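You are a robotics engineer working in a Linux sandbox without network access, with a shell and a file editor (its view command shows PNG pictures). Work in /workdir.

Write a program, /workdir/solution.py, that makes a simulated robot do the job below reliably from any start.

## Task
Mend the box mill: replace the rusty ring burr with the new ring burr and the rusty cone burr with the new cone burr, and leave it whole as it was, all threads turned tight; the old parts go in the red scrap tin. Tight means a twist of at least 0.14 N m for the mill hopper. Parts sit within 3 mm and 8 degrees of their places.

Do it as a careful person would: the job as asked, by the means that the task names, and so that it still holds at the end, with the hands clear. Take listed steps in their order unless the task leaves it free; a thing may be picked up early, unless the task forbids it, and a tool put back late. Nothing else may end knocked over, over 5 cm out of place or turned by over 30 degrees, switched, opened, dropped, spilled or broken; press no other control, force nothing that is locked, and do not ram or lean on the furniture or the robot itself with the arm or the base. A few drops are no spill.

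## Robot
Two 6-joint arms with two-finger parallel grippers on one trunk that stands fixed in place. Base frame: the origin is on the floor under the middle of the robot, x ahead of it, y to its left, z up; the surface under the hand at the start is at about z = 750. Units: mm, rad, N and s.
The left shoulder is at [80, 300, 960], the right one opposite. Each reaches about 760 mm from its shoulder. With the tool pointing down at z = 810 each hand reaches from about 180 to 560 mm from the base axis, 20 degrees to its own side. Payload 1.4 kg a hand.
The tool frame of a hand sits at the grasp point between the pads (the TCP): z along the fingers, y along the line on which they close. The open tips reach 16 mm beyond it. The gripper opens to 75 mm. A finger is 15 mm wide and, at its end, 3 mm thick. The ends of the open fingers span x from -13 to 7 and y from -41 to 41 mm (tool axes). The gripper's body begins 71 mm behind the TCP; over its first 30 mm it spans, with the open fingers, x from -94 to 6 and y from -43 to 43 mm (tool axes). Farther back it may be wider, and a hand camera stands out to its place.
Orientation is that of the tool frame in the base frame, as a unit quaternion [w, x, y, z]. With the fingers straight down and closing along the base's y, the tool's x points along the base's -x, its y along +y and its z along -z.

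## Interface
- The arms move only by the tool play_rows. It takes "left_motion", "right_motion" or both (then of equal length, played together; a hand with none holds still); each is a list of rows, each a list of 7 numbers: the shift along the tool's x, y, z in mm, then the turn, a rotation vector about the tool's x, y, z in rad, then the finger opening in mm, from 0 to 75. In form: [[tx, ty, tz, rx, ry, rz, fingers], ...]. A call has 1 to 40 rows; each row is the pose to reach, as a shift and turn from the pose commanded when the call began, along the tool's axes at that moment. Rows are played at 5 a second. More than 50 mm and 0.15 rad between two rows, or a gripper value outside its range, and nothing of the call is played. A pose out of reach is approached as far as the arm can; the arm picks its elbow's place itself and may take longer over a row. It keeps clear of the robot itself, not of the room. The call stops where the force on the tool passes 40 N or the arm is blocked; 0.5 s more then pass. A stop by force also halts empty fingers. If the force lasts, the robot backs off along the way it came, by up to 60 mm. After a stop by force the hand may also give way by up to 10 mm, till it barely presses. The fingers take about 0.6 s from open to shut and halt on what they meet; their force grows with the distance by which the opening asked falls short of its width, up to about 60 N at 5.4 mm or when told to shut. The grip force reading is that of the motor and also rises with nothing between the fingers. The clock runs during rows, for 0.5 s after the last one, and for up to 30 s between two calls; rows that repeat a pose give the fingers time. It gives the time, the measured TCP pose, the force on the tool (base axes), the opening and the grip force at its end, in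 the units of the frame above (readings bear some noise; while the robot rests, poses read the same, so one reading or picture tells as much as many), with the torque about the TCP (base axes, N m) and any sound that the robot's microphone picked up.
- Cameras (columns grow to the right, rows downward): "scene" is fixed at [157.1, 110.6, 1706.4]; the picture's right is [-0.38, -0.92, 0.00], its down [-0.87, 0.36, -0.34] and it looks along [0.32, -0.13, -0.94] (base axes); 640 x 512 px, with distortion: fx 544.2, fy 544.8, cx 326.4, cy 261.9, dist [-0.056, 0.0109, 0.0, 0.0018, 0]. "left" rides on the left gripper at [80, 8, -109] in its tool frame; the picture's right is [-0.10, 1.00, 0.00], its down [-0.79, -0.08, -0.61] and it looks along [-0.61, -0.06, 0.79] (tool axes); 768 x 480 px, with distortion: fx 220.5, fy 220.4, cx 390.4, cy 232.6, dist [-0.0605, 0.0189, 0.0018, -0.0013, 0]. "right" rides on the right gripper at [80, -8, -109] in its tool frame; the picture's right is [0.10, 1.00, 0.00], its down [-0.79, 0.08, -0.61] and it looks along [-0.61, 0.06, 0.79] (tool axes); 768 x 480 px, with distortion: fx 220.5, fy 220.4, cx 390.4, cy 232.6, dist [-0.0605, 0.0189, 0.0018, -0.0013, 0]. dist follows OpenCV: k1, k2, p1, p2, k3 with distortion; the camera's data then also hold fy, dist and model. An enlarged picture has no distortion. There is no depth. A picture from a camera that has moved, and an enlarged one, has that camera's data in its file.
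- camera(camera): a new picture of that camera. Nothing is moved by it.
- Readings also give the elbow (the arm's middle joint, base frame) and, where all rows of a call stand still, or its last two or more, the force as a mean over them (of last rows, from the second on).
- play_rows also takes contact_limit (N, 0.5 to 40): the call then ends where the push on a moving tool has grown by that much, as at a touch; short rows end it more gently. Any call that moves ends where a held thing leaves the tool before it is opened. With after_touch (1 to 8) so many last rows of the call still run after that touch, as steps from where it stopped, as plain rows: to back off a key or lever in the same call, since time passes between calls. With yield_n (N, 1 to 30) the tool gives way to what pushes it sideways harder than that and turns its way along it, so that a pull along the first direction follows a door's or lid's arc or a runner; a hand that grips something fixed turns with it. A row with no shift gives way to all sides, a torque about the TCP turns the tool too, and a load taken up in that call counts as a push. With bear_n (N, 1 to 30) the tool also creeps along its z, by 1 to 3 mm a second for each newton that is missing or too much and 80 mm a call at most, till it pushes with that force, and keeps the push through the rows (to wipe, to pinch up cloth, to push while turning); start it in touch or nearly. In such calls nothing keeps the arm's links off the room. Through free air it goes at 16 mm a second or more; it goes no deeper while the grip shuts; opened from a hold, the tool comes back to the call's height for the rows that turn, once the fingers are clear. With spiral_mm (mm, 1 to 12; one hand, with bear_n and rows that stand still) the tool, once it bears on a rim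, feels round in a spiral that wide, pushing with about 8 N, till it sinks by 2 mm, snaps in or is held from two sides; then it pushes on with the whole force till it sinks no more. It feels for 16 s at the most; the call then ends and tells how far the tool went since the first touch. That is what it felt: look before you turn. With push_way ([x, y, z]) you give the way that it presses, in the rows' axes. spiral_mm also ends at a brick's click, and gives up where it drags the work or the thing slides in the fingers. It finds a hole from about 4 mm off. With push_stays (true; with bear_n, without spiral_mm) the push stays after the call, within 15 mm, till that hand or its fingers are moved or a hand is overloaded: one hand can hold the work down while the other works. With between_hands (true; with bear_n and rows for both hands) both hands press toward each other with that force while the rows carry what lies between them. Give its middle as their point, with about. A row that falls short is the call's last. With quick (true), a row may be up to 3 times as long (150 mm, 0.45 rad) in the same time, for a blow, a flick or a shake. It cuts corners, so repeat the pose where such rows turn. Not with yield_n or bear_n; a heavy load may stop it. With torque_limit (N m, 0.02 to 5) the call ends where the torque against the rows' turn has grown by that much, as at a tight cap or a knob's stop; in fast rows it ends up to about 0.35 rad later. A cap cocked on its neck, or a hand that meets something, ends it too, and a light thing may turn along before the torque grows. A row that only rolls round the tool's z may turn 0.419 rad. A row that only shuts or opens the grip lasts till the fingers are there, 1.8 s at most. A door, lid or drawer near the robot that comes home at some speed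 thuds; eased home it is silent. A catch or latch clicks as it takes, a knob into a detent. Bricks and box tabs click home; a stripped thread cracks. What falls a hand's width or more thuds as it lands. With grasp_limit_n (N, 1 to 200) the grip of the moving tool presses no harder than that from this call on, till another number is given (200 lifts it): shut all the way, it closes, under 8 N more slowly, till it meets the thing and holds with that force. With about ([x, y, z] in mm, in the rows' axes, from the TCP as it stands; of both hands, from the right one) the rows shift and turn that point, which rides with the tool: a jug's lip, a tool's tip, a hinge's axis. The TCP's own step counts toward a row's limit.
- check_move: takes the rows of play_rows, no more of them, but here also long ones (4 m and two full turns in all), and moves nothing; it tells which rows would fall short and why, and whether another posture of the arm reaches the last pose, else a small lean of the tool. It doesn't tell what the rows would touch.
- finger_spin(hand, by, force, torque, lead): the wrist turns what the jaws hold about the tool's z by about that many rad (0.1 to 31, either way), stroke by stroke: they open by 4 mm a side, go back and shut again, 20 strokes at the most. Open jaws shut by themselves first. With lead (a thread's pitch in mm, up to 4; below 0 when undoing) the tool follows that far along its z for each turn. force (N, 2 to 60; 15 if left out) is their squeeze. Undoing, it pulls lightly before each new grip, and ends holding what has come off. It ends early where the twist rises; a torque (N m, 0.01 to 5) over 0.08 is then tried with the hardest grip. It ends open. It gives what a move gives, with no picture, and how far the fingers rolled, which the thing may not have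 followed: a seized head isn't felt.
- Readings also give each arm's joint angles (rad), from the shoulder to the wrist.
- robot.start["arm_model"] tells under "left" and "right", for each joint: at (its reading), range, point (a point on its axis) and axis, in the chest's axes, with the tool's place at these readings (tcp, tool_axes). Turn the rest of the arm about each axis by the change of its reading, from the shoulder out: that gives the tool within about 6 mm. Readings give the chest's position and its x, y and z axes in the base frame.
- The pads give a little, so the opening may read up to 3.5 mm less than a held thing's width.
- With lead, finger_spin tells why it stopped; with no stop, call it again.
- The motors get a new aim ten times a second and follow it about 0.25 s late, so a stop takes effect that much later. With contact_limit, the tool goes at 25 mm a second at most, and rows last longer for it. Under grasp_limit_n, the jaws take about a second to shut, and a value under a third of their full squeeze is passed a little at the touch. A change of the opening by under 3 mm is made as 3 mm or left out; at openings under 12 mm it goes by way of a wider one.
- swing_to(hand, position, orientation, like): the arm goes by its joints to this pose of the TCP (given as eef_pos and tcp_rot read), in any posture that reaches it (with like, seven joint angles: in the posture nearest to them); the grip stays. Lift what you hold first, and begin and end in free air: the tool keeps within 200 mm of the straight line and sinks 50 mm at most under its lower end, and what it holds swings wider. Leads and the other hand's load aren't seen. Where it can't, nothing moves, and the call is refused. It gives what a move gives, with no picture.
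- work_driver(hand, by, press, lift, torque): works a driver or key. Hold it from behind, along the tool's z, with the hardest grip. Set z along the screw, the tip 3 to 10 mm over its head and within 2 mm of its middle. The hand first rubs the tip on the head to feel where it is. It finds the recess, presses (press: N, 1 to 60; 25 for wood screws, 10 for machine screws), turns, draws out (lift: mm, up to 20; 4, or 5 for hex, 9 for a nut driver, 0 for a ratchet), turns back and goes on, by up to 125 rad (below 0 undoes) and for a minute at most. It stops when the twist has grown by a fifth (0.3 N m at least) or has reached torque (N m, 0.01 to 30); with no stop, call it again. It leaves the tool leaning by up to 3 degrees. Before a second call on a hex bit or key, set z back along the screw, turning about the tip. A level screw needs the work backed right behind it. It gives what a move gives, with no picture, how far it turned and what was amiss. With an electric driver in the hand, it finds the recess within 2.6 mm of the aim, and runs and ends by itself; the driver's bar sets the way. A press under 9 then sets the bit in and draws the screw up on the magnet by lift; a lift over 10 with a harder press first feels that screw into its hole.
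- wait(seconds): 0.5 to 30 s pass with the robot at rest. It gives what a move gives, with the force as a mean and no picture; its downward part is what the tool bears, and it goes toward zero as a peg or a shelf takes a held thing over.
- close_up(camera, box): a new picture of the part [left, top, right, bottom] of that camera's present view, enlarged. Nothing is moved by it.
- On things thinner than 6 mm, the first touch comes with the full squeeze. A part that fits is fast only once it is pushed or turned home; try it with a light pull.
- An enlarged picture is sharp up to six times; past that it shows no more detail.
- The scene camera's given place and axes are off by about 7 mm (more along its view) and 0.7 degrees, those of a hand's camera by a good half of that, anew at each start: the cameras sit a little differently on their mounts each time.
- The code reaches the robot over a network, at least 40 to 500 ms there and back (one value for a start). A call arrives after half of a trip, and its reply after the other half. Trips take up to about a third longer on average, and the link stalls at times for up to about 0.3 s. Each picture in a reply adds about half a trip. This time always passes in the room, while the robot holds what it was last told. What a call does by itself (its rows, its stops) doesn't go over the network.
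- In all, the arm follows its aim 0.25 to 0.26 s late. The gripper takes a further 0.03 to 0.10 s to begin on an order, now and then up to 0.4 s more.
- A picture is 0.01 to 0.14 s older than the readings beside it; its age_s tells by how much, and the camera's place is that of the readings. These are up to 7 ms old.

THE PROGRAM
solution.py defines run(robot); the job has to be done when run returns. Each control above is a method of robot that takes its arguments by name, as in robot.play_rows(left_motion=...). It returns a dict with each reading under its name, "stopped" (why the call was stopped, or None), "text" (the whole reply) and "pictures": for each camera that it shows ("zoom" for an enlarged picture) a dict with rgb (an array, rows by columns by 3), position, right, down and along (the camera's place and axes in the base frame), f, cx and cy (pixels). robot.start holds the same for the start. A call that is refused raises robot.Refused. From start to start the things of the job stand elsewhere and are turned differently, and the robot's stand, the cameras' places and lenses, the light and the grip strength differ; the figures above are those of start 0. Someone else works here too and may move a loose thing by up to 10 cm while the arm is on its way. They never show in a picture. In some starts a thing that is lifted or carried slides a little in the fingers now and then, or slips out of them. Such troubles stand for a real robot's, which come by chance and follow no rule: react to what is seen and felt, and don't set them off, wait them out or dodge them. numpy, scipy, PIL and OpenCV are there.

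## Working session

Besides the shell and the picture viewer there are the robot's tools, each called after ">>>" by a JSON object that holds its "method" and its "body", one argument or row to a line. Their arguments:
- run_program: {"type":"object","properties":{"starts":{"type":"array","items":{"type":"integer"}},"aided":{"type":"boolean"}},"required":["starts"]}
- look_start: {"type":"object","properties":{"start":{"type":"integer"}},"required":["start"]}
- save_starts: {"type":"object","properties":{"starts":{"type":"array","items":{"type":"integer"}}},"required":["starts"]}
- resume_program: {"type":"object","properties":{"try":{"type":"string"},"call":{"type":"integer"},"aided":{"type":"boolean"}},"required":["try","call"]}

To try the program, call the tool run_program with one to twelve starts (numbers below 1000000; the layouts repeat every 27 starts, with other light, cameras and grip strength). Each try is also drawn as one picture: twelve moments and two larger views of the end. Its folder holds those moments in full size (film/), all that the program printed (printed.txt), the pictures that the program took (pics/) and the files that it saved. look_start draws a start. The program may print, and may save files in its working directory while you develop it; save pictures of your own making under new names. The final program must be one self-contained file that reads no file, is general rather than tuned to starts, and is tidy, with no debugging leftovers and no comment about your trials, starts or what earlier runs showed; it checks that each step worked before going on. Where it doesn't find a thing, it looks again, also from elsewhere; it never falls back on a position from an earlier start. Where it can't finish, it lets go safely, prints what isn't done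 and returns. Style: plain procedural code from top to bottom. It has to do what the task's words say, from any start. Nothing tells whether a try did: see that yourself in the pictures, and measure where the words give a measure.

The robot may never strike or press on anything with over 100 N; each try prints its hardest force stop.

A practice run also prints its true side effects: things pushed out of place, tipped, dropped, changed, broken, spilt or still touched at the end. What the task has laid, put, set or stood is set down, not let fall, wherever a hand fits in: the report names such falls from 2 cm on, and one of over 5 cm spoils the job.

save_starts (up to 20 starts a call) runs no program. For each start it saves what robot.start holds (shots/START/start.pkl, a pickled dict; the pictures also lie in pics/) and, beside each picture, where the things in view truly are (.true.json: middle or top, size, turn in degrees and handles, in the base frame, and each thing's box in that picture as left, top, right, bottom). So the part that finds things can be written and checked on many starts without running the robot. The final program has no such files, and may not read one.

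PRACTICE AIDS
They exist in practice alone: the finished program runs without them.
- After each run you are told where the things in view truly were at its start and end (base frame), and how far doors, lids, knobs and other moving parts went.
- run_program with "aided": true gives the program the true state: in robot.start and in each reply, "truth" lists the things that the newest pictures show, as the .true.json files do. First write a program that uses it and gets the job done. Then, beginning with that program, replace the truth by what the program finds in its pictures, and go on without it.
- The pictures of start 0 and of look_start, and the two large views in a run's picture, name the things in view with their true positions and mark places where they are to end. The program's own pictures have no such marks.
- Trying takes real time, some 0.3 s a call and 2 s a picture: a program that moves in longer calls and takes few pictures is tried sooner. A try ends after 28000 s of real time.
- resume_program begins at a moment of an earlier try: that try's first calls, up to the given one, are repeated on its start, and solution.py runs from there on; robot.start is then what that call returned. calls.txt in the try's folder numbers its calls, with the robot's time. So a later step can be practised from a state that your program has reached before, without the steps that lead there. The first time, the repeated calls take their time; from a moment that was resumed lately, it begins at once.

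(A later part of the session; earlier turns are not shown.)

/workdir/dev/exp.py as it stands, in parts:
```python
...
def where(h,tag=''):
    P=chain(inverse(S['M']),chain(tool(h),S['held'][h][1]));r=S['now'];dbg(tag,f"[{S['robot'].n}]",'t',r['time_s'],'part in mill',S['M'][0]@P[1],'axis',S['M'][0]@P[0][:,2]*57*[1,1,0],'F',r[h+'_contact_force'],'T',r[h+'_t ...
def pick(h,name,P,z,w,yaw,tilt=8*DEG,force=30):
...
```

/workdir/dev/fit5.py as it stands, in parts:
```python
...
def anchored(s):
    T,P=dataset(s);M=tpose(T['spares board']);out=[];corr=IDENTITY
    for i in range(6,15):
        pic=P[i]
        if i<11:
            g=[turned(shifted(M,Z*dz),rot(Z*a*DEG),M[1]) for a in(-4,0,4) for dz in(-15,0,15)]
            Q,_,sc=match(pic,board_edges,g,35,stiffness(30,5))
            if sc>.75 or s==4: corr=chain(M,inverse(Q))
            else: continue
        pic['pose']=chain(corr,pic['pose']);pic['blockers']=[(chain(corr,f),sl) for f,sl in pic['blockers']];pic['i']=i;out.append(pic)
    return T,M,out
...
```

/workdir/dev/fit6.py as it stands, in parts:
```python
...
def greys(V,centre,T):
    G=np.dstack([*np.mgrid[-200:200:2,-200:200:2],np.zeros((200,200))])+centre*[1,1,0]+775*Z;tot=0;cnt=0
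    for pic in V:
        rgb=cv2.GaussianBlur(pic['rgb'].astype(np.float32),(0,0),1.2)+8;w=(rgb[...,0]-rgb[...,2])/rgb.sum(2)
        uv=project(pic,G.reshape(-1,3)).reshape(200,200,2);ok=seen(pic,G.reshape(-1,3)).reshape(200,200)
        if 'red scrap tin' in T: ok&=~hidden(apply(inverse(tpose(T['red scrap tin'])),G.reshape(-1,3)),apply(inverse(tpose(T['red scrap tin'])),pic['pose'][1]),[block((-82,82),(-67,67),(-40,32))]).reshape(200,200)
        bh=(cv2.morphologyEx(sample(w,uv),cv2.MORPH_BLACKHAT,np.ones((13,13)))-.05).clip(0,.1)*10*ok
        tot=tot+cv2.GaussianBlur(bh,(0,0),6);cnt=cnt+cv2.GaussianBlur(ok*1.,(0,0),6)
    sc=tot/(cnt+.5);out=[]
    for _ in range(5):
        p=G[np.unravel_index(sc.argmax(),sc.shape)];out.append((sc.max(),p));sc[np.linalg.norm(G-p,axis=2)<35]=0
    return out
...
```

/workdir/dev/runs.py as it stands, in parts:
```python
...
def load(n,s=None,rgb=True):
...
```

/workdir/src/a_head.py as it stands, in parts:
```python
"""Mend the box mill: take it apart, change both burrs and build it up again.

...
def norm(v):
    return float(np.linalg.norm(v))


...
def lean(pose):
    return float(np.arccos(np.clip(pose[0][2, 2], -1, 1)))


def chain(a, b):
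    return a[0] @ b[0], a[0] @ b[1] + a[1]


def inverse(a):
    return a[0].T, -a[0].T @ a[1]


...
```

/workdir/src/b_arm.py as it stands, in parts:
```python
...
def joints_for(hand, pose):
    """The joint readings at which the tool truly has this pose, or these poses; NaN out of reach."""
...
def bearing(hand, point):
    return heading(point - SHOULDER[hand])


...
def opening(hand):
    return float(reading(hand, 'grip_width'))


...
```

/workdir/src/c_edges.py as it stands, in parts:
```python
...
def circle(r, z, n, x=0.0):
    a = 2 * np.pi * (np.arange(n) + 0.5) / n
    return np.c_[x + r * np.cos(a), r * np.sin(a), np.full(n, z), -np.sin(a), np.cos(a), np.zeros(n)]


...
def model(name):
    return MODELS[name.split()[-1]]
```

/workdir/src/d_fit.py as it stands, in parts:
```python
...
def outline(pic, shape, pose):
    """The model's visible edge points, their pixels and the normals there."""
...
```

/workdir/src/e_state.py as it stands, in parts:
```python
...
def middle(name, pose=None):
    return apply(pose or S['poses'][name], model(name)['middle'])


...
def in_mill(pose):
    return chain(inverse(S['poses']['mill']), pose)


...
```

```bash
    """A thing's score and pose in a close-up of where it is thought to be."""
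    shape, pose = model(name), S['poses'][name]
    pic = close_up(hand, middle(name), shape['size'] + reach / 2, [name] + riders(name))
    if name in BIG:
        guesses = [turned(levelled(pose), rot(yaw * DEG * Z), pose[1]) for yaw in (-4, 0, 4)]
        score, found = match(pic, shape['edges'], guesses, reach, 1, (4, (0.6, 0.6, 3)))
    else:
        guesses = [shifted(pose, rise * Z) for rise in (-3, 0, 3)] + [overturned(name, pose)] * flip
        spreads = (4, 4, 2), (4, 4, 5 if name == 'crank' else 1e-3)
        score, found = match(pic, shape['edges'], guesses, reach, 0.7, spreads)
    dbg_fit('measure', name, pic, score, pose, found)
    return score, found


def sight(hand, name, reach):
    """Make sure that a thing is where it is thought to be, and take its pose anew."""
    score, pose = measure(hand, name, reach)
    if score < model(name)['sure']:
        S['unsure'].add(name)
        raise Trouble('the %s is not where it was' % name)
    note(name, pose)


def see_held(hand):
    """Measure how the part sits in the fingers; it may have slid or swung."""
    name, grip = S['held'][hand]
    shape, pose = model(name), chain(tool(hand), grip)
    pic = close_up(hand, middle(name, pose), shape['size'] + 8, [name])
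    spreads, axes = (2, (3, 3, 3 if name == 'crank' else 1e-3)), pic['pose'][0]
    score, found = match(pic, shape['edges'], [pose], 4, 0.6, spreads, axes)
    closing, pads = tool(hand)[0][:, 1], apply(tool(hand), 8 * Z)
    guesses = [shifted(turned(pose, rot(swing * DEG * closing), pads), -sunk * Z)
               for swing in range(-24, 25, 8) for sunk in (0, 4, 8)] + [overturned(name, pose)] * (name == 'new ring')
    other, slid = match(pic, shape['edges'], guesses, 6, 0.6, spreads, axes)
    if other > score + 0.05:
        score, found = other, slid
    dbg_fit('held', name, pic, score, pose, found)
    if score > shape['sure'] - 0.05:
        S['held'][hand], S['poses'][name] = (name, chain(inverse(tool(hand)), found)), found


# ---------------------------------------------------------------- finding the big things

GRID = np.dstack([*np.mgrid[40:760:4, -720:720:4], np.full((180, 360), TABLE)])
LOOKOUTS = (('left', 0, 0.35), ('right', 0, 0.35), ('right', -0.7, 0), ('right', 0.7, 0.35), ('left', -0.7, 0.35),
            ('left', 0.7, 0), ('left', -0.5, 0), ('right', 0.5, 0), ('right', -0.4, 0.35), ('left', 0.4, 0.35))


def likeness(pic, name):
    """How much each point of the table looks like the red tin or the pale board; for the mill, what is in view."""
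    points = (GRID + 15 * Z).reshape(-1, 3)
    in_view = seen(pic, points).reshape(180, 360)
    rgb = sample(pic['rgb'].astype(np.float32), project(pic, points).reshape(180, 360, 2)) + 1
    (r, g, b), light = np.moveaxis(rgb, 2, 0) / rgb.sum(2), rgb.sum(2) / np.median(rgb.sum(2)[in_view])
    return in_view * {'tin': (r - g - 1.5 * (g - b) - 0.05) / 0.15,
                      'board': np.minimum(2 * g - r - b + 0.03, g - b - 0.04) / 0.04 * (light - 0.7).clip(0, 0.4) / 0.4,
                      'mill': np.ones_like(r)}[name].clip(0, 1)


def apart(results, name, distance, count):
    """The first so many of these (score, pose) that differ from each other."""
    kept = []
    for score, pose in results:
        if all(norm(middle(name, pose) - middle(name, other)) > distance or pose[0][:, 2] @ other[0][:, 2] < 0.9
               for _, other in kept):
            kept.append((score, pose))
        if len(kept) == count:
            break
    return kept


def spot(hand, wide, name):
    """Look for a big thing in a wide picture, and make sure of it in a close-up."""
    shape, colour = model(name), likeness(wide, name)
    likely = (cv2.dilate(cv2.blur(colour, (17, 17)), np.ones((19, 19))) > 0.35) & (GRID[..., 0] < 700)
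    guesses = [(rot(yaw * DEG * Z), tile) for tile in GRID[9::18, 9::18][likely[9::18, 9::18]]
               for yaw in range(0, shape['period'], 10)]
    if not guesses:
        return
    fits = []
    for _, guess in apart(seek([wide], shape['edges'], guesses, 45, 2.5), name, 40, 6):
        ray = guess[1] - wide['pose'][1]
        variants = [turned(shifted(guess, depth * ray), rot(yaw * DEG * Z), guess[1] + depth * ray)
                    for yaw in (-5, 0, 5) for depth in (-0.08, 0, 0.08)]
        score, pose = match(wide, shape['edges'], variants, 15, 2, (30, (3, 3, 6)))
        tint = colour[np.linalg.norm(GRID - guess[1], axis=2) < 40].sum() / 314
        dbg('  spot', name, score, tint, pose[1], lean(pose) / DEG)
        if score > 0.5 and tint > 0.35:
            fits.append((score, pose))
    for _, guess in sorted(fits, key=lambda result: -result[0])[:2]:
        score, pose = measure_roughly(hand, name, guess)
        in_view = seen(wide, apply(pose, shape['edges'](apply(inverse(pose), wide['pose'][1]))[:, :3])).mean()
        if score > shape['sure'] + 0.05 and in_view > 0.6 and lean(pose) < 10 * DEG and abs(pose[1][2] - TABLE) < 45:
            note(name, levelled(turned(pose, between(pose[0][:, 2], Z), wide['pose'][1])))
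            return


def survey():
    """Look round from on high until the mill, the tin and the board are all found."""
    for hand, swing, tilt in LOOKOUTS:
        if S['unsure'] & set(BIG):
            travel(hand, lookout(hand, swing, tilt))
            wide = mounted(hand, as_picture(act('camera', camera=hand)['pictures'][hand]), set(S['poses']) - {
                name for name, _ in S['held'].values()})
            for name in BIG:
                if name in S['unsure']:
                    spot(hand, wide, name)
    for name in S['unsure'] & set(BIG):
        raise Trouble('the %s is nowhere to be seen' % name)


def nearest_hand(point, hands):
    return min(hands, key=lambda hand: span(hand, point))


def inspect(name):
    """Go and have a good look at a big thing."""
    hand = nearest_hand(middle(name), S['calibrated'])
    look_at(hand, middle(name), 160)
    score, pose = measure_roughly(hand, name, levelled(S['poses'][name]))
    if score < model(name)['sure']:
        S['unsure'].add(name)
        raise Trouble('the %s is not where it was' % name)
    note(name, levelled(pose))


# ---------------------------------------------------------------- calibrating the arms

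def solve_offsets(hand, sightings, start):
    """The joints' offsets and the thing's pose that best explain some sightings of it, and the worst miss.
    A sighting holds the joint readings and the camera's pose in the thing's frame."""
    offsets, pose = np.zeros(6), start
    prior = 1 / np.square([0.8 * DEG, 1.5 * DEG, 1.5 * DEG, 3 * DEG, 2 * DEG, 3 * DEG, 30, 30, 1.5, 10 * DEG])
    for _ in range(5):
        normal, pull, misses = np.diag(prior), -prior * np.r_[offsets, gap(start, pose)[[0, 1, 2, 5]]], []
        for q, camera in sightings:
            seen_at, here = chain(chain(pose, camera), inverse(S['mount'][hand])), forward(hand, q + offsets)
            by_joints = [gap(here, forward(hand, q + offsets + 1e-5 * e)) / 1e-5 for e in np.eye(6)]
            by_thing = [*np.eye(6)[:3], np.r_[np.cross(Z, seen_at[1] - pose[1]), Z]]
            rows, weight = np.vstack([by_joints, -np.array(by_thing)]), stiffness(1.4, 0.25)
            misses.append(gap(here, seen_at))
            normal, pull = normal + rows @ weight @ rows.T, pull + rows @ weight @ misses[-1]
        step = np.linalg.solve(normal, pull)
        offsets, pose = offsets + step[:6], nudged(pose, np.r_[step[6:9], 0, 0, step[9]])
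    return offsets, pose, max(norm(miss[:3]) for miss in misses)


def calibrate(hand, name):
    """The joints read some degrees wrong: learn by how much from four views of a big thing."""
    sightings = []
    for yaw, tilt in ((0, 0.1), (-1, 0.4), (0, 0.6), (1, 0.2)):
        look_at(hand, middle(name), 150, yaw, tilt)
        if S['mount score'][hand] < 0.72:
            measure_mount(hand)
        score, pose = measure_roughly(hand, name, S['poses'][name])
        if score > model(name)['sure']:
            sightings.append((joints(hand), chain(inverse(pose), chain(tool(hand), S['mount'][hand]))))
            S['offsets'][hand], pose, miss = solve_offsets(hand, sightings, S['poses'][name])
            note(name, levelled(pose))
            dbg('offsets', hand, S['offsets'][hand] / DEG, 'miss', miss, pose[1])
        elif not sightings:
            break
    if len(sightings) < 3 or miss > 5 or S['mount score'][hand] < 0.55:
        S['offsets'][hand] = np.zeros(6)
        S['unsure'].add(name)
        raise Trouble('the views of the %s do not agree' % name)
    S['calibrated'].append(hand)


# ---------------------------------------------------------------- finding the parts

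def rests(name, point):
    """The poses in which a part may have come to rest about this point of the table."""
    beyond = {big: outside(big, point) for big in BIG}
    floors = [model(big)['top'][2] for big in BIG if beyond[big] < 20] + [0] * (min(beyond.values()) > -15)
    ways = [(floor, tilt, yaw * DEG) for floor in floors for tilt in model(name)['tilts']
            for yaw in range(0, 360, 6 if name == 'crank' else 20 if tilt % 180 else 360)]
    if model(name) is MODELS['ring'] and -25 < beyond['board'] < 35:
        ways += [(0, 38, yaw) for yaw in np.arange(0, 360, 30) * DEG if level(yaw) @ (point - S['poses']['board'][1]) > 0]
    if norm((point - S['poses']['mill'][1])[:2]) < 30:
        ways += [(height, tilt, yaw) for height in {model(name)['home'], model(name)['mouth'] - 2}
                 for _, tilt, yaw in ways if tilt == 0]
    return [resting(name, rot(yaw * Z) @ rot(tilt * DEG * Y), point + floor * Z) for floor, tilt, yaw in ways]


def candidates(name, pics, centre):
    """The poses within a hand's length of the centre where these pictures most likely show the part."""
    edges = model(name)['edges']
    tiles = [centre + [x, y, 0] for x in range(-160, 161, 40) for y in range(-160, 161, 40) if np.hypot(x, y) < 170]
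    others = [middle(other) for other in S['poses'] if other not in BIG and other not in S['unsure']]
    slid = [(score, pose) for score, pose in seek(pics, edges, [pose for tile in tiles for pose in rests(name, tile)], 24, 1.2)
            if on_mill_axis(pose) or all(norm(middle(name, pose) - point) > 20 for point in others)]
    results = []
    for votes, guess in apart(slid, name, 8, 12):
        _, pose = fit(pics, edges, guess, (3, 8), (2, 1.4, 1.4, 1, 1))
        counts = [len(outline(pic, edges, pose)[0]) for pic in pics]
        scores = [fit([pic], edges, pose, (1, 1), (0.8, 0.5, 0.3, 0.3))[0] for pic in pics]
        results.append((votes + np.dot(scores, counts) / max(sum(counts), 1), pose))
    dbg('  candidates', name, *[np.r_[score, middle(name, pose), lean(pose) / DEG]
                                for score, pose in apart(sorted(results, key=lambda r: -r[0]), name, 8, 4)])
    return [pose for _, pose in apart(sorted(results, key=lambda result: -result[0]), name, 8, 3)]


def on_mill_axis(pose):
    return norm(in_mill(pose)[1][:2]) < 15 and in_mill(pose)[1][2] > 82


def search(name):
    """Look for a part from three sides: round where it was last, then farther afield."""
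    for big in BIG:
        if outside(big, S['poses'][name][1]) < 60:
            inspect(big)
    last, sure = S['poses'][name], model(name)['sure']
    for k, out in enumerate((0, 0, 170, 170, 170, 170)):
        centre = levelled(last)[1] + out * level(k * np.pi / 2)
        hand, pics, results = nearest_hand(centre, S['calibrated']), [], []
        if not 150 < span(hand, centre) < 700:
            continue
        for yaw in (-0.8, 0.8, 0) if k != 1 else (0.4, -1.2, 1.2):
            look_at(hand, centre + 20 * Z, 150, yaw, 0.25)
            pics.append(close_up(hand, centre + 20 * Z, 150, [name]))
        for S['poses'][name] in candidates(name, pics, centre):
            try:
                look_at(hand, middle(name), 80)
            except Trouble:
                continue
            results.append(measure(hand, name, 12, flip=name == 'new ring'))
            if results[-1][0] > sure + 0.15:
                break
        S['poses'][name] = last
        if results and best(results)[0] > sure:
            note(name, best(results)[1])
            return
    raise Trouble('the %s is nowhere to be seen' % name)


E
cat > src/h_plan.py <<'E'
# ---------------------------------------------------------------- choosing grips and places
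# A grip is the part's pose in the tool frame.  A goal is 'mill', 'tin', 'table' (upright) or 'side' (lying).

SPINS = np.array([rot(yaw * DEG * Z) for yaw in range(0, 360, 10)])


def tightness(hand, name, grip=None):
    """A measure for poses of the tool: how crowded it is round this part and on the way up; with a grip, the part counts too."""
    solids, fingers = obstacles(hand, [name]), hand_balls(model(name)['gape'])
    loaded = np.vstack([fingers, load_balls(name, grip)]) if grip else fingers
    return lambda pose: max(crowding(hand, shifted(pose, rise * Z), balls, solids)
                            for rise, balls in ((0, fingers), (12, loaded), (HOVER, fingers)))


def easiest(hand, poses, costs, rise, tight):
    """Among the tool's poses, the one that is easiest to take and to leave upward: cost and pose."""
    costs = costs + np.maximum(strain(hand, poses), strain(hand, shifted(poses, rise * Z)))
    R, p = np.broadcast_to(poses[0], costs.shape + (3, 3)), np.broadcast_to(poses[1], costs.shape + (3,))
    least, choice, tried = np.inf, None, 0
    for i in zip(*np.unravel_index(np.argsort(costs, axis=None)[:500], costs.shape)):
        if costs[i] >= least or tried > 60:
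            break
        cost = costs[i] + tight((R[i], p[i]))
        tried += cost < np.inf
        if cost < least:
            least, choice = cost, (R[i], p[i])
    return least, choice


def lift_for(name):
    return max(ALOFT - in_mill(S['poses'][name])[1][2], 0) if on_spindle(name) else HOVER


def grips(hand, name):
    """For each slant of the fingers to the part's axis, the easiest way to take it as it lies: (cost, grip)."""
    pose, tight, ways = S['poses'][name], tightness(hand, name), []
    if name == 'crank':
        rounds = [SPINS[[k]] for k in range(36) if abs(wrap(k, 18)) <= 4]
    else:
        rounds = [rot(heading(pose[0][2]) * Z) @ SPINS]
    for spins in rounds:
        for slant in range(-175, 185, 5):
            R = pose[0] @ spins @ pointing(0, slant * DEG)
            R = R[(R[:, 2, 2] < -0.5) & (abs(R[:, 2, 1]) < 0.45)]
            for k, (height, depth) in enumerate(model(name)['holds'] if len(R) else ()):
                poses = R, apply(pose, height * Z) - depth * R[:, :, 2]
                cost, choice = easiest(hand, poses, 0.2 * k + 6 * R[:, 2, 1] ** 2, lift_for(name), tight)
                if choice:
                    ways.append((cost, chain(inverse(choice), pose)))
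    return ways


def table_spots(name, taker):
    """Free points of the table near the things on it, and how ill each would suit the hand that comes for the part."""
    points = GRID[::5, ::5].reshape(-1, 3)
    near = distances(fence([S['poses'][big][1] for big in BIG], 170 - model(name)['size']), points)[0] < -40
    free = distances(np.vstack(solids_about([name])), points + 3 * Z).min(0) - model(name)['size']
    ok, away = near & (free > 12) & (points[:, 0] > 240), span(taker, points)
    costs = 30 / free.clip(12, 60) + ((away - 350) / 120) ** 2 + 4 * (abs(away - 345) > 110)
    return points[ok], costs[ok]


def choose_place(hand, name, grip, goal, taker):
    """The easiest pose in which to leave the part at that goal: its cost, and the pose or None."""
    shape, closing, hold = model(name), grip[0][1], inverse(grip)
    if goal == 'mill':
        if hand != S['worker'] or -hold[0][2, 2] < np.cos(33 * DEG):
            return np.inf, None
        mill = S['poses']['mill']
        R = mill[0] @ (S['crank turn'][None] if name == 'crank' else SPINS)
        feet, costs, rise, tight = apply(mill, shape['home'] * Z), 0, ALOFT - shape['home'], tightness(hand, name)
    else:
        tilts = {'tin': shape['tilts'], 'table': (0,), 'side': shape['tilts'][1:2]}[goal]
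        leans = (0, -10, 10, -18, 18) if name != 'crank' else (0,)
        ways = [(6 * (off * DEG) ** 2, spin @ rot((tilt + off) * DEG * closing))
                for tilt in {*tilts, *np.negative(tilts)} for off in leans for spin in SPINS]
        if goal == 'tin':
            points = apply(S['poses']['tin'], [[x, y, 4] for x in range(-44, 45, 11) for y in range(-30, 31, 10)])
            costs, across = np.zeros(len(points)), level(bearing(hand, points.mean(0)) + np.pi / 2)
            ways += [(cost + 6 * tip ** 2, rot(-tip * across) @ R) for cost, R in ways if not cost for tip in (0.2, 0.4, 0.6)]
        else:
            points, costs = table_spots(name, taker if goal == 'table' else hand)
        ways = [(cost, resting(name, R, np.zeros(3))) for cost, R in ways if (R @ hold[0])[2, 2] < -0.5]
        if not ways or not len(points):
            return np.inf, None
        R = np.array([pose[0] for _, pose in ways])[:, None]
        feet = np.array([pose[1] for _, pose in ways])[:, None] + points
        costs = np.array([cost for cost, _ in ways])[:, None] + costs
        if goal == 'side':
            costs = costs + 5 * (1 + (R[..., :2, 2] * unit((points - SHOULDER[hand])[:, :2])).sum(-1))
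        rise, tight = HOVER, tightness(hand, name, grip)
    cost, choice = easiest(hand, (R @ hold[0], feet + R @ hold[1]), costs, rise, tight)
    return cost, choice and chain(choice, grip)


def plan(name, aim):
    """The next move of a part toward its aim: hand, grip, goal and the part's pose there."""
    taker = nearest_hand(middle('tin'), S['calibrated']) if aim == 'tin' else S['worker']
    if holder(name):
        ways = [(0, holder(name), S['held'][holder(name)][1])]
    else:
        ways = [(cost, hand, grip) for hand in S['calibrated'] for cost, grip in grips(hand, name)]
    for goal in dict.fromkeys((aim, 'table', 'side')):
        least, move = np.inf, None
        for cost, hand, grip in sorted(ways, key=lambda way: way[0]):
            if cost + 0.7 < least:
                more, pose = choose_place(hand, name, grip, goal, taker)
                if cost + more < least:
                    least, move = cost + more, (hand, grip, goal, pose)
        if move:
            dbg_plan(name, least, *move)
            return move
    raise Trouble('no hand can move the %s' % name)


def hopper_stroke(hand, way):
    """The widest easy turn of the hand round the hopper: the tool's first pose in the mill's frame, and the angle."""
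    mill, tight = S['poses']['mill'], tightness(hand, 'hopper')
    ahead = bearing(hand, mill[1]) - heading(mill[0][:, 0])
    for half in range(100, 10, -10):
        for tilt in (10, 15, 20, 25, 30):
            turns = [pointing(ahead + way * yaw * DEG, tilt * DEG) for yaw in range(-half, half + 1, 10)]
            poses = [(R, 116 * Z - 10 * R[:, 2]) for R in turns]
            if all(strain(hand, shifted(chain(mill, pose), rise * Z)) < 1.2 and tight(chain(mill, pose)) < 3
                   for pose in poses for rise in (0, HOVER)):
                dbg('stroke', half, tilt)
                return poses[0], 2 * half * DEG
    raise Trouble('the hopper is out of reach')


E
cat > src/i_work.py <<'E'
# ---------------------------------------------------------------- moving parts

SQUEEZE = 55


def descend(hand, name, goal):
    """Lower the open fingers round a part and shut them."""
    glide(hand, goal, 10)
    if norm(gap(tool(hand), goal)[:3]) < 8:
        settle(hand, goal, 1)
        set_fingers(hand, 0, grasp_limit_n=SQUEEZE)
    if abs(opening(hand) - model(name)['width']) > 3:
        S['unsure'].add(name)
        raise Trouble('the fingers missed the %s' % name)


def let_go(hand, name):
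    S['held'].pop(hand, None)
    set_fingers(hand, model(name)['gape'])
    glide(hand, shifted(tool(hand), HOVER * Z), 12)


def take(hand, name, grip):
    """Pick a part up and lift it clear."""
    S['fingers'][hand] = float(model(name)['gape'])
    goal = chain(S['poses'][name], inverse(grip))
    back = HOVER * unit(Z - goal[0][2, 1] * goal[0][:, 1])
    for _ in range(3):
        travel(hand, shifted(goal, back))
        sight(hand, 'mill' if on_spindle(name) else name, 20)
        aimed, goal = goal, chain(S['poses'][name], inverse(grip))
        if strain(hand, goal) == np.inf or tightness(hand, name)(shifted(goal, 2 * Z)) == np.inf:
            raise Trouble('the %s lies otherwise than it seemed' % name)
        if norm(gap(aimed, goal)[:3]) < 5:
            break
    rise = lift_for(name)
    descend(hand, name, goal)
    dbg_truth('shut', hand, name)
    S['held'][hand] = name, chain(inverse(tool(hand)), S['poses'][name])
    lifted = shifted(tool(hand), rise * Z)
    glide(hand, lifted, 8)
    settle(hand, lifted, 2)
    see_held(hand)


def set_down(hand, name, pose, goal):
    """Stand the held part on the table or in the tin."""
    travel(hand, chain(shifted(pose, HOVER * Z), inverse(S['held'][hand][1])))
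    if goal == 'tin':
        spot = chain(inverse(S['poses']['tin']), pose)
        sight(hand, 'tin', 20)
        pose = chain(S['poses']['tin'], spot)
    see_held(hand)
    grip = S['held'][hand][1]
    down = chain(pose, inverse(grip))
    if strain(hand, down) == np.inf or tightness(hand, name, grip)(shifted(down, 2 * Z)) == np.inf:
        raise Trouble('there is no room for the %s as it is held' % name)
    glide(hand, shifted(down, 8 * Z), 10)
    settle(hand, shifted(down, 8 * Z), 1.5)
    glide(hand, shifted(down, -3 * Z), 3)
    dbg_truth('down', hand, name)
    if norm(gap(tool(hand), down)[:3]) > 8:
        raise Trouble('something is in the way of the %s' % name)
    let_go(hand, name)
    tilt = min(model(name)['tilts'], key=lambda tilt: abs(tilt * DEG - lean(pose))) * DEG
    R = rot((tilt - lean(pose)) * unit(np.cross(Z, pose[0][:, 2]))) @ pose[0]
    S['poses'][name] = resting(name, R, middle(name, pose) * [1, 1, 0] + (TABLE + 4 * (goal == 'tin')) * Z)
    sight(hand, name, 15)
    dbg_truth('left', hand, name)


def fit_in(hand, name, pose):
    """Lower the held part over the spindle to its place in the mill, and let go of it there."""
    shape, R = model(name), in_mill(pose)[0]
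    outward = S['poses']['mill'][0].T @ level(bearing(hand, pose[1]))

    def at(height, out=0.0):
        return chain(chain(S['poses']['mill'], (R, height * Z + out * outward)), inverse(S['held'][hand][1]))

    def sunk_to(height, out, mm, within):
        glide(hand, at(height, out), mm)
        dbg_truth('sunk', hand, name)
        return in_mill(S['poses'][name])[1][2] < height + within

    travel(hand, at(ALOFT))
    sight(hand, 'mill', 20)
    see_held(hand)
    if choose_place(hand, name, S['held'][hand][1], 'mill', hand)[1] is None:
        raise Trouble('the %s has shifted in the fingers' % name)
    S['heard'] = ''
    for out in (0, 0, 1, -1, 2, -2):
        settle(hand, at(max(in_mill(S['poses'][name])[1][2], shape['mouth'] + 10)), 1.5)
        glide(hand, at(shape['mouth'] + 10), 10)
        sight(hand, 'mill', 5)
        see_held(hand)
        settle(hand, at(shape['mouth'] + 6, out), 0.5)
        dbg_truth('over', hand, name)
        if sunk_to(shape['mouth'] - 10.5, out, 3, 5) and (shape['mouth'] - shape['home'] < 11 or sunk_to(shape['home'] - 2, 0, 6, 5)):
            break
    else:
        raise Trouble('the %s does not go in' % name)
    if name == 'crank':
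        snap_on(hand)
    let_go(hand, name)
    S['poses'][name] = chain(S['poses']['mill'], (R, shape['home'] * Z))
    sight(hand, 'mill', 5)
    sight(hand, name, 5)
    dbg_truth('left', hand, name)


def snap_on(hand):
    """Push the crank home, then ease off."""
    for force in (27, 34):
        if 'snap' not in S['heard']:
            press(hand, force, 12)
    for _ in range(2):
        press(hand, 1, 10)


def arrived(name, aim):
    pose = S['poses'][name]
    if holder(name):
        return False
    if aim == 'tin':
        return outside('tin', middle(name)) < -5 and middle(name)[2] < TABLE + 32
    if aim == 'table':
        return pose[1][2] < TABLE + 25 and lean(pose) < 10 * DEG and abs(span(S['worker'], pose[1]) - 345) < 135
    R, foot = in_mill(pose)
    if name == 'crank' and ('snap' not in S['heard'] or norm(rotvec(R @ S['crank turn'].T)) > 6 * DEG):
        return False
    return norm(foot - model(name)['home'] * Z) < 2.5 and lean((R, foot)) < 5 * DEG


def bring(name, aim):
    """Get a part to its aim, by way of the table where one grip or one hand won't do."""
    for _ in range(5):
        if name in S['unsure']:
            search(name)
        if arrived(name, aim):
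            return
        if not holder(name):
            hand, grip, _, _ = plan(name, aim)
            take(hand, name, grip)
        hand, _, goal, pose = plan(name, aim)
        if goal == 'mill':
            fit_in(hand, name, pose)
        else:
            set_down(hand, name, pose, goal)
    raise Trouble('the %s does not get there' % name)


# ---------------------------------------------------------------- the hopper's thread

def circle_hopper(hand, angle, step=0.13, **options):
    """Swing the tool round the mill's axis, along the thread; gives how far it went and whether it was stopped."""
    start, foot = tool(hand), S['poses']['mill'][1]
    poses = [shifted(turned(start, rot(a * Z), foot), a / (2 * np.pi) * PITCH * Z)
             for a in np.linspace(0, angle, int(abs(angle) / step) + 2)[1:]]
    stopped = follow(hand, poses, **options)['stopped']
    return angle + wrap(gap(start, tool(hand))[5] - angle) if abs(angle) > 3 else gap(start, tool(hand))[5], stopped


def grip_hopper(hand, start, back):
    """Take the hopper at the start of a stroke: from afar, or by opening and swinging back."""
    if back:
        set_fingers(hand, 75)
        circle_hopper(hand, back)
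        sight(hand, 'mill', 5)
    else:
        S['fingers'][hand] = 75.0
        for _ in range(2):
            travel(hand, shifted(chain(S['poses']['mill'], start), HOVER * Z))
            sight(hand, 'mill', 20)
    descend(hand, 'hopper', chain(S['poses']['mill'], start))


def note_thread(angle):
    S['thread'] = angle
    rise = np.clip(angle - THREAD, -THREAD, 0) / (2 * np.pi) * PITCH
    S['poses']['hopper'] = chain(S['poses']['mill'], shifted(IDENTITY, (MODELS['hopper']['home'] + rise) * Z))


def unscrew_hopper():
    """Turn the hopper off its thread, until it follows a light pull."""
    hand, went = S['worker'], 0
    start, stroke = hopper_stroke(hand, 1)
    while S['thread'] < 2 * THREAD:
        grip_hopper(hand, start, -went)
        went, _ = circle_hopper(hand, np.clip(THREAD + 0.7 - S['thread'], 1, stroke))
        note_thread(S['thread'] + went)
        dbg_truth('turned', hand, 'hopper')
        if S['thread'] > THREAD + 0.3:
            here = tool(hand)
            glide(hand, shifted(here, 10 * Z), 3)
            risen = tool(hand)[1][2] - here[1][2]
            dbg_truth('pulled %.1f' % risen, hand, 'hopper')
            glide(hand, shifted(tool(hand), -10 * Z), 3)
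            if risen > 5:
                note_thread(THREAD)
                let_go(hand, 'hopper')
                return
    raise Trouble('the hopper does not come free')


def tighten_hopper():
    """Turn the hopper down until it twice withstands a twist well over the one asked for."""
    hand, went, stops = S['worker'], 0, 0
    start, stroke = hopper_stroke(hand, -1)
    while stops < 2:
        if S['thread'] < -np.pi:
            raise Trouble('the hopper does not get tight')
        grip_hopper(hand, start, went)
        went, mill = 0, S['poses']['mill']
        while stops < 2 and went < stroke - 0.35:
            far = S['thread'] > 1.2 and not stops
            angle = min(stroke - went, S['thread'] - 0.8 if far else 0.5)
            turn, stopped = circle_hopper(hand, -angle, 0.13 if far else 0.04, torque_limit=0.35)
            went, stops = went - turn, stops + 1 if stopped else 0
            note_thread(S['thread'] + turn)
            dbg_truth('turned %.2f %s' % (turn, stopped), hand, 'hopper')
            if not far:
                sight(hand, 'mill', 5)
                if abs(gap(mill, S['poses']['mill'])[5]) > 4 * DEG:
                    stops = 2
    let_go(hand, 'hopper')
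    sight(hand, 'mill', 5)
    sight(hand, 'hopper', 5)
    left = (in_mill(S['poses']['hopper'])[1][2] - MODELS['ring']['home']) / PITCH * 2 * np.pi
    dbg('left', left)
    if left > 0.55 * THREAD:
        note_thread(min(left, THREAD))
        raise Trouble('the hopper is stuck high on its thread')
    note_thread(0)


E
cat > src/j_run.py <<'E'
# ---------------------------------------------------------------- the job

def begin(robot):
    S.clear()
    S.update(robot=robot, now=robot.start, busy='left', heard='', thread=0, held={}, poses={}, calibrated=[],
             unsure={*BIG, 'new ring', 'new cone'}, views={}, mount={}, offsets={}, fingers={})
    S['mount score'] = dict.fromkeys(SIDE, 0.4)
    for hand in SIDE:
        S['offsets'][hand], S['fingers'][hand] = np.zeros(6), 75.0
        S['views'][hand] = as_picture(robot.start['pictures'][hand])
        S['mount'][hand] = chain(inverse(tool(hand)), S['views'][hand]['pose'])


def get_ready():
    """Calibrate the hand that works on the mill and the one that fetches the spares."""
    S['worker'] = nearest_hand(middle('mill'), SIDE)
    for name in ('mill', 'board'):
        hand = nearest_hand(middle(name), SIDE)
        if hand not in S['calibrated']:
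            calibrate(hand, name)
    inspect('tin')
    S['poses'].update({'new ring': S['poses']['board'], 'new cone': S['poses']['board']})


def study_mill():
    """Note the parts in the mill, and which way its crank points."""
    hand = S['worker']
    look_at(hand, apply(S['poses']['mill'], 130 * Z), 110)
    sight(hand, 'mill', 20)
    hub = chain(S['poses']['mill'], shifted(IDENTITY, MODELS['crank']['home'] * Z))
    pic = close_up(hand, hub[1], 90, BIG)
    guesses = [(hub[0] @ rot(yaw * DEG * Z), hub[1]) for yaw in range(0, 360, 3)]
    score, pose = match(pic, crank_edges, guesses, 3, 0.8, (1.5, (0.5, 0.5, 3)))
    dbg_fit('study', 'crank', pic, score, hub, pose)
    if score < MODELS['crank']['sure']:
        raise Trouble('the crank is not to be seen')
    S['crank turn'] = rot(heading(in_mill(pose)[0][:, 0]) * Z)
    S['poses']['crank'] = hub[0] @ S['crank turn'], hub[1]
    for name in ('rusty ring', 'rusty cone'):
        S['poses'][name] = chain(S['poses']['mill'], shifted(IDENTITY, model(name)['home'] * Z))
    note_thread(0)


def fit_hopper():
    if S['thread'] <= -np.pi:
        unscrew_hopper()
    if S['thread'] >= THREAD:
        bring('hopper', 'mill')
    tighten_hopper()


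def withdraw():
    """After a mishap: open fingers that hold no load, and go straight up until all is clear."""
    hand = S['busy']
    if hand not in S['held'] and not S['fingers'][hand]:
        set_fingers(hand, min(opening(hand) + 22, 75))
    height = tool(hand)[1][2] + HOVER
    if 'mill' in S['poses'] and norm(in_mill(tool(hand))[1][:2]) < 70:
        height = TABLE + ALOFT + HOVER
    if tool(hand)[1][2] < TABLE + ALOFT + HOVER - 10:
        goal = raised(hand, tool(hand), height)
        glide(hand, goal, 10)
        settle(hand, goal, 3)


def persist(step, *arguments):
    """Try a step until it has worked, or too often; tells which."""
    for attempt in range(6):
        try:
            if attempt:
                withdraw()
            survey()
            step(*arguments)
            return True
        except Trouble as trouble:
            print('Trouble:', trouble)
    return False


def unload():
    """Set down whatever is still held."""
    for hand, (name, grip) in list(S['held'].items()):
        _, _, goal, pose = plan(name, 'table')
        set_down(hand, name, pose, goal)


def stand_back():
    for hand in SIDE:
        travel(hand, lookout(hand))


JOB = (('find the things', get_ready),
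       ('find the crank', study_mill),
       ('set the new ring burr ready', bring, 'new ring', 'table'),
       ('set the new cone burr ready', bring, 'new cone', 'table'),
       ('take the crank off', bring, 'crank', 'table'),
       ('unscrew the hopper', unscrew_hopper),
       ('take the hopper off', bring, 'hopper', 'table'),
       ('put the rusty cone burr in the tin', bring, 'rusty cone', 'tin'),
       ('put the rusty ring burr in the tin', bring, 'rusty ring', 'tin'),
       ('fit the new ring burr', bring, 'new ring', 'mill'),
       ('fit the new cone burr', bring, 'new cone', 'mill'),
       ('screw the hopper on tight', fit_hopper),
       ('push the crank on', bring, 'crank', 'mill'))


def run(robot):
    begin(robot)
    for done, (_, *step) in enumerate(JOB):
        dbg('=====', _, S['now']['time_s'])
        if not persist(*step):
            print('Not done:', '; '.join(what for what, *_ in JOB[done:]))
            break
    else:
        print('The mill is mended and the old burrs are in the tin.')
    S['unsure'].clear()
    persist(unload)
    persist(stand_back)
E
python3 - <<'E'
import re
p='/workdir/src/b_arm.py';s=open(p).read()
s=s.replace("""        S['now'] = reply
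    return reply""","""        S['now'] = reply
    S['heard'] += str(reply.get('heard') or '')
    return reply""")
open(p,'w').write(s)
p='/workdir/src/c_edges.py';s=open(p).read()
s=s.replace("""    return in_sight(edges, eye, MILL_CORE[:3])""","""    parts = [placed(model(name)['solids'], in_mill(S['poses'][name]), -0.7) for name in riders('mill')]
    return in_sight(edges, eye, np.vstack([MILL_CORE[:3], *parts]))""")
open(p,'w').write(s)
E
```

```text
(no output)
```

```bash
cd /workdir
cat > dev/core.py <<'E'
import glob as _g,os as _o,time as _t
for _f in sorted(_g.glob('/workdir/src/*.py')):
    if not _o.path.basename(_f).startswith('z'): exec(compile(open(_f).read(),_f,'exec'))
np.set_printoptions(precision=2,suppress=True,linewidth=220)
SAVE=[True]
def draw(pic,shape,pose,img=None,col=(0,255,0)):
    im=np.ascontiguousarray(pic['rgb']).copy() if img is None else img
    for u,v in outline(pic,shape,pose)[1]: cv2.circle(im,(int(u*16),int(v*16)),14,col,-1,cv2.LINE_AA,4)
    return im
def _n(): return getattr(S['robot'],'n',0)
def dbg(*a):
    print('[%d]'%_n(),*[np.round(x,2) if isinstance(x,(float,np.floating,np.ndarray)) else x for x in a])
    if a[0]=='=====' and SAVE[0]: keep('s%03d'%_n())
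TRUE={'mill':'box mill','tin':'red scrap tin','board':'spares board','crank':'mill crank','hopper':'mill hopper'}
def true(name): return getattr(S['robot'],'truth',{}).get(TRUE.get(name,name+' burr'))
def dbg_fit(tag,name,pic,score,guess,found):
    dbg(' ',tag,name,score,'moved',np.round(gap(guess,found)*[1,1,1,57.3,57.3,57.3],1),'at',np.round(found[1],1))
    if SAVE[0]:
        import pickle
        _o.makedirs('fits',exist_ok=True);f='fits/%03d_%s_%s'%(_n(),tag,name.replace(' ','_'))
        cv2.imwrite(f+'.jpg',draw(pic,model(name)['edges'],found)[...,::-1])
        pickle.dump(({k:v for k,v in pic.items() if k not in('img','rgb')},guess,found,score,{k:v for k,v in S.items() if k not in('robot','now','views')},dict(getattr(S['robot'],'truth',{}))),open(f+'.pkl','wb'))
def dbg_truth(tag,hand,name):
    P=S['poses'][name];t=true(name);r=S['now'];o=''
    if 'mill' in S['poses'] and norm(in_mill(P)[1][:2])<20:
        a=bearing(hand,P[1]);d=rot(-a*Z)@S['poses']['mill'][0]@in_mill(P)[1];o='in mill %s lean %.1f'%(np.round(d,1),lean(in_mill(P))/DEG)
        m=true('mill');o+=' | mill %s y%s'%(m['centre'],m['yaw']) if m else ''
    else: o='middle %s lean %.0f'%(np.round(middle(name),1),lean(P)/DEG)
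    if t: o+=' | true %s y%s t%s'%(t['centre'],t['yaw'],t['tilt'])
    dbg('   ',tag,name,o,'F',r.get(hand+'_contact_force'),'w',opening(hand))
def dbg_plan(name,cost,hand,grip,goal,pose):
    f=lambda T:'%s tilt %.0f q %s'%(np.round(T[1]),np.arccos(-T[0][2,2])/DEG,np.round(joints_for(hand,T)[2:],2))
    dbg('PLAN',name,hand,'->',goal,cost,'slant %.0f'%(np.arccos(-grip[0][2,2])/DEG),'| from',f(chain(S['poses'][name],inverse(grip))),'| to',f(chain(pose,inverse(grip))),'lean %.0f'%(lean(pose)/DEG))
def keep(name):
    import pickle
    _o.makedirs('states',exist_ok=True);pickle.dump({k:v for k,v in S.items() if k not in('robot','now','views')}|{'views':{h:{k:(np.zeros(v.shape,np.uint8) if k=='rgb' else v) for k,v in p.items() if k!='img'} for h,p in S['views'].items()}},open('states/'+name+'.pkl','wb'))
def restore(robot,path):
    import pickle
    S.clear();S.update(pickle.load(open(path,'rb')));S['robot']=robot;S['now']=robot.start
E
cat > dev/layouts.py <<'E'
import json,glob,pickle,numpy as np
def layout(s):
    T={}
    for k in ([s] if s!=5 else [32,59])+([s+27] if s+27<36 else []):
        for f in glob.glob(f'/workdir/shots/{k}/pics/*.true.json'):
            d=json.load(open(f));d=d if isinstance(d,list) else d.get('things',d)
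            for t in d:
                if 'centre' in t: T.setdefault(t['name'],t)
    return T,pickle.load(open(f'/workdir/shots/{s if s!=5 else 32}/start.pkl','rb'))
if __name__=='__main__':
    for s in range(27):
        T,_=layout(s);print(s,[n for n in('box mill','red scrap tin','spares board','new ring burr','new cone burr') if n not in T],{n:(t['centre'],t['size'],t['yaw']) for n,t in T.items() if 'basket' in n})
    T,_=layout(6);print(T['new cone burr'],T['new ring burr'])
E
python3 dev/layouts.py; python3 - <<'E'
import sys; sys.path.insert(0,'/workdir/dev')
import glob,re
for s in (6,11,14,16,20,23,2,4,8,22):
    pass
E
cat runs/020_start6/printed.txt | head -20
```

```text
0 [] {'shallow washing basket': ([410.0, 690.0, 772.0], [385.0, 280.0, 45.0], 0.0)}
1 [] {'shallow washing basket': ([410.0, 740.0, 772.0], [385.0, 280.0, 45.0], 0.0)}
2 ['red scrap tin'] {'shallow washing basket': ([460.0, 790.0, 772.0], [385.0, 280.0, 45.0], 0.0)}
3 [] {'shallow washing basket': ([410.0, 640.0, 772.0], [385.0, 280.0, 45.0], 0.0)}
4 [] {'shallow washing basket': ([742.0, 233.0, 772.0], [385.0, 280.0, 45.0], -45.0)}
5 [] {}
6 [] {'shallow washing basket': ([410.0, 740.0, 772.0], [385.0, 280.0, 45.0], 0.0)}
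7 [] {'shallow washing basket': ([410.0, 690.0, 772.0], [385.0, 280.0, 45.0], 0.0)}
8 [] {}
9 [] {'shallow washing basket': ([360.0, 690.0, 772.0], [385.0, 280.0, 45.0], 0.0)}
10 [] {'shallow washing basket': ([460.0, 690.0, 772.0], [385.0, 280.0, 45.0], 0.0)}
11 [] {'shallow washing basket': ([410.0, 790.0, 772.0], [385.0, 280.0, 45.0], 0.0)}
12 [] {'shallow washing basket': ([410.0, 640.0, 772.0], [385.0, 280.0, 45.0], 0.0)}
13 [] {'shallow washing basket': ([410.0, 690.0, 772.0], [385.0, 280.0, 45.0], 0.0)}
14 [] {'shallow washing basket': ([410.0, 640.0, 772.0], [385.0, 280.0, 45.0], 0.0)}
15 [] {}
16 [] {'shallow washing basket': ([410.0, 640.0, 772.0], [385.0, 280.0, 45.0], 0.0)}
17 [] {'shallow washing basket': ([460.0, 690.0, 772.0], [385.0, 280.0, 45.0], 0.0)}
18 [] {}
19 [] {'shallow washing basket': ([410.0, 640.0, 772.0], [385.0, 280.0, 45.0], 0.0)}
20 [] {'shallow washing basket': ([410.0, 740.0, 772.0], [385.0, 280.0, 45.0], 0.0)}
21 [] {'shallow washing basket': ([410.0, 690.0, 772.0], [385.0, 280.0, 45.0], 0.0)}
22 [] {'shallow washing basket': ([360.0, 640.0, 772.0], [385.0, 280.0, 45.0], 0.0)}
23 [] {'shallow washing basket': ([460.0, 790.0, 772.0], [385.0, 280.0, 45.0], 0.0)}
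24 [] {'shallow washing basket': ([460.0, 690.0, 772.0], [385.0, 280.0, 45.0], 0.0)}
25 [] {'shallow washing basket': ([360.0, 640.0, 772.0], [385.0, 280.0, 45.0], 0.0)}
26 [] {'shallow washing basket': ([360.0, 690.0, 772.0], [385.0, 280.0, 45.0], 0.0)}
{'name': 'new cone burr', 'centre': [566.0, -107.0, 759.0], 'size': [22.0, 22.0, 34.0], 'yaw': 107.0, 'tilt': 97, 'foot_top_z': [743.0, 776.0], 'box': [323, 176, 338, 187]} {'name': 'new ring burr', 'centre': [447.0, -158.0, 776.0], 'size': [42.0, 42.0, 20.0], 'yaw': -126.0, 'tilt': 0, 'foot_top_z': [766.0, 786.0], 'box': [374, 172, 391, 189]}
```

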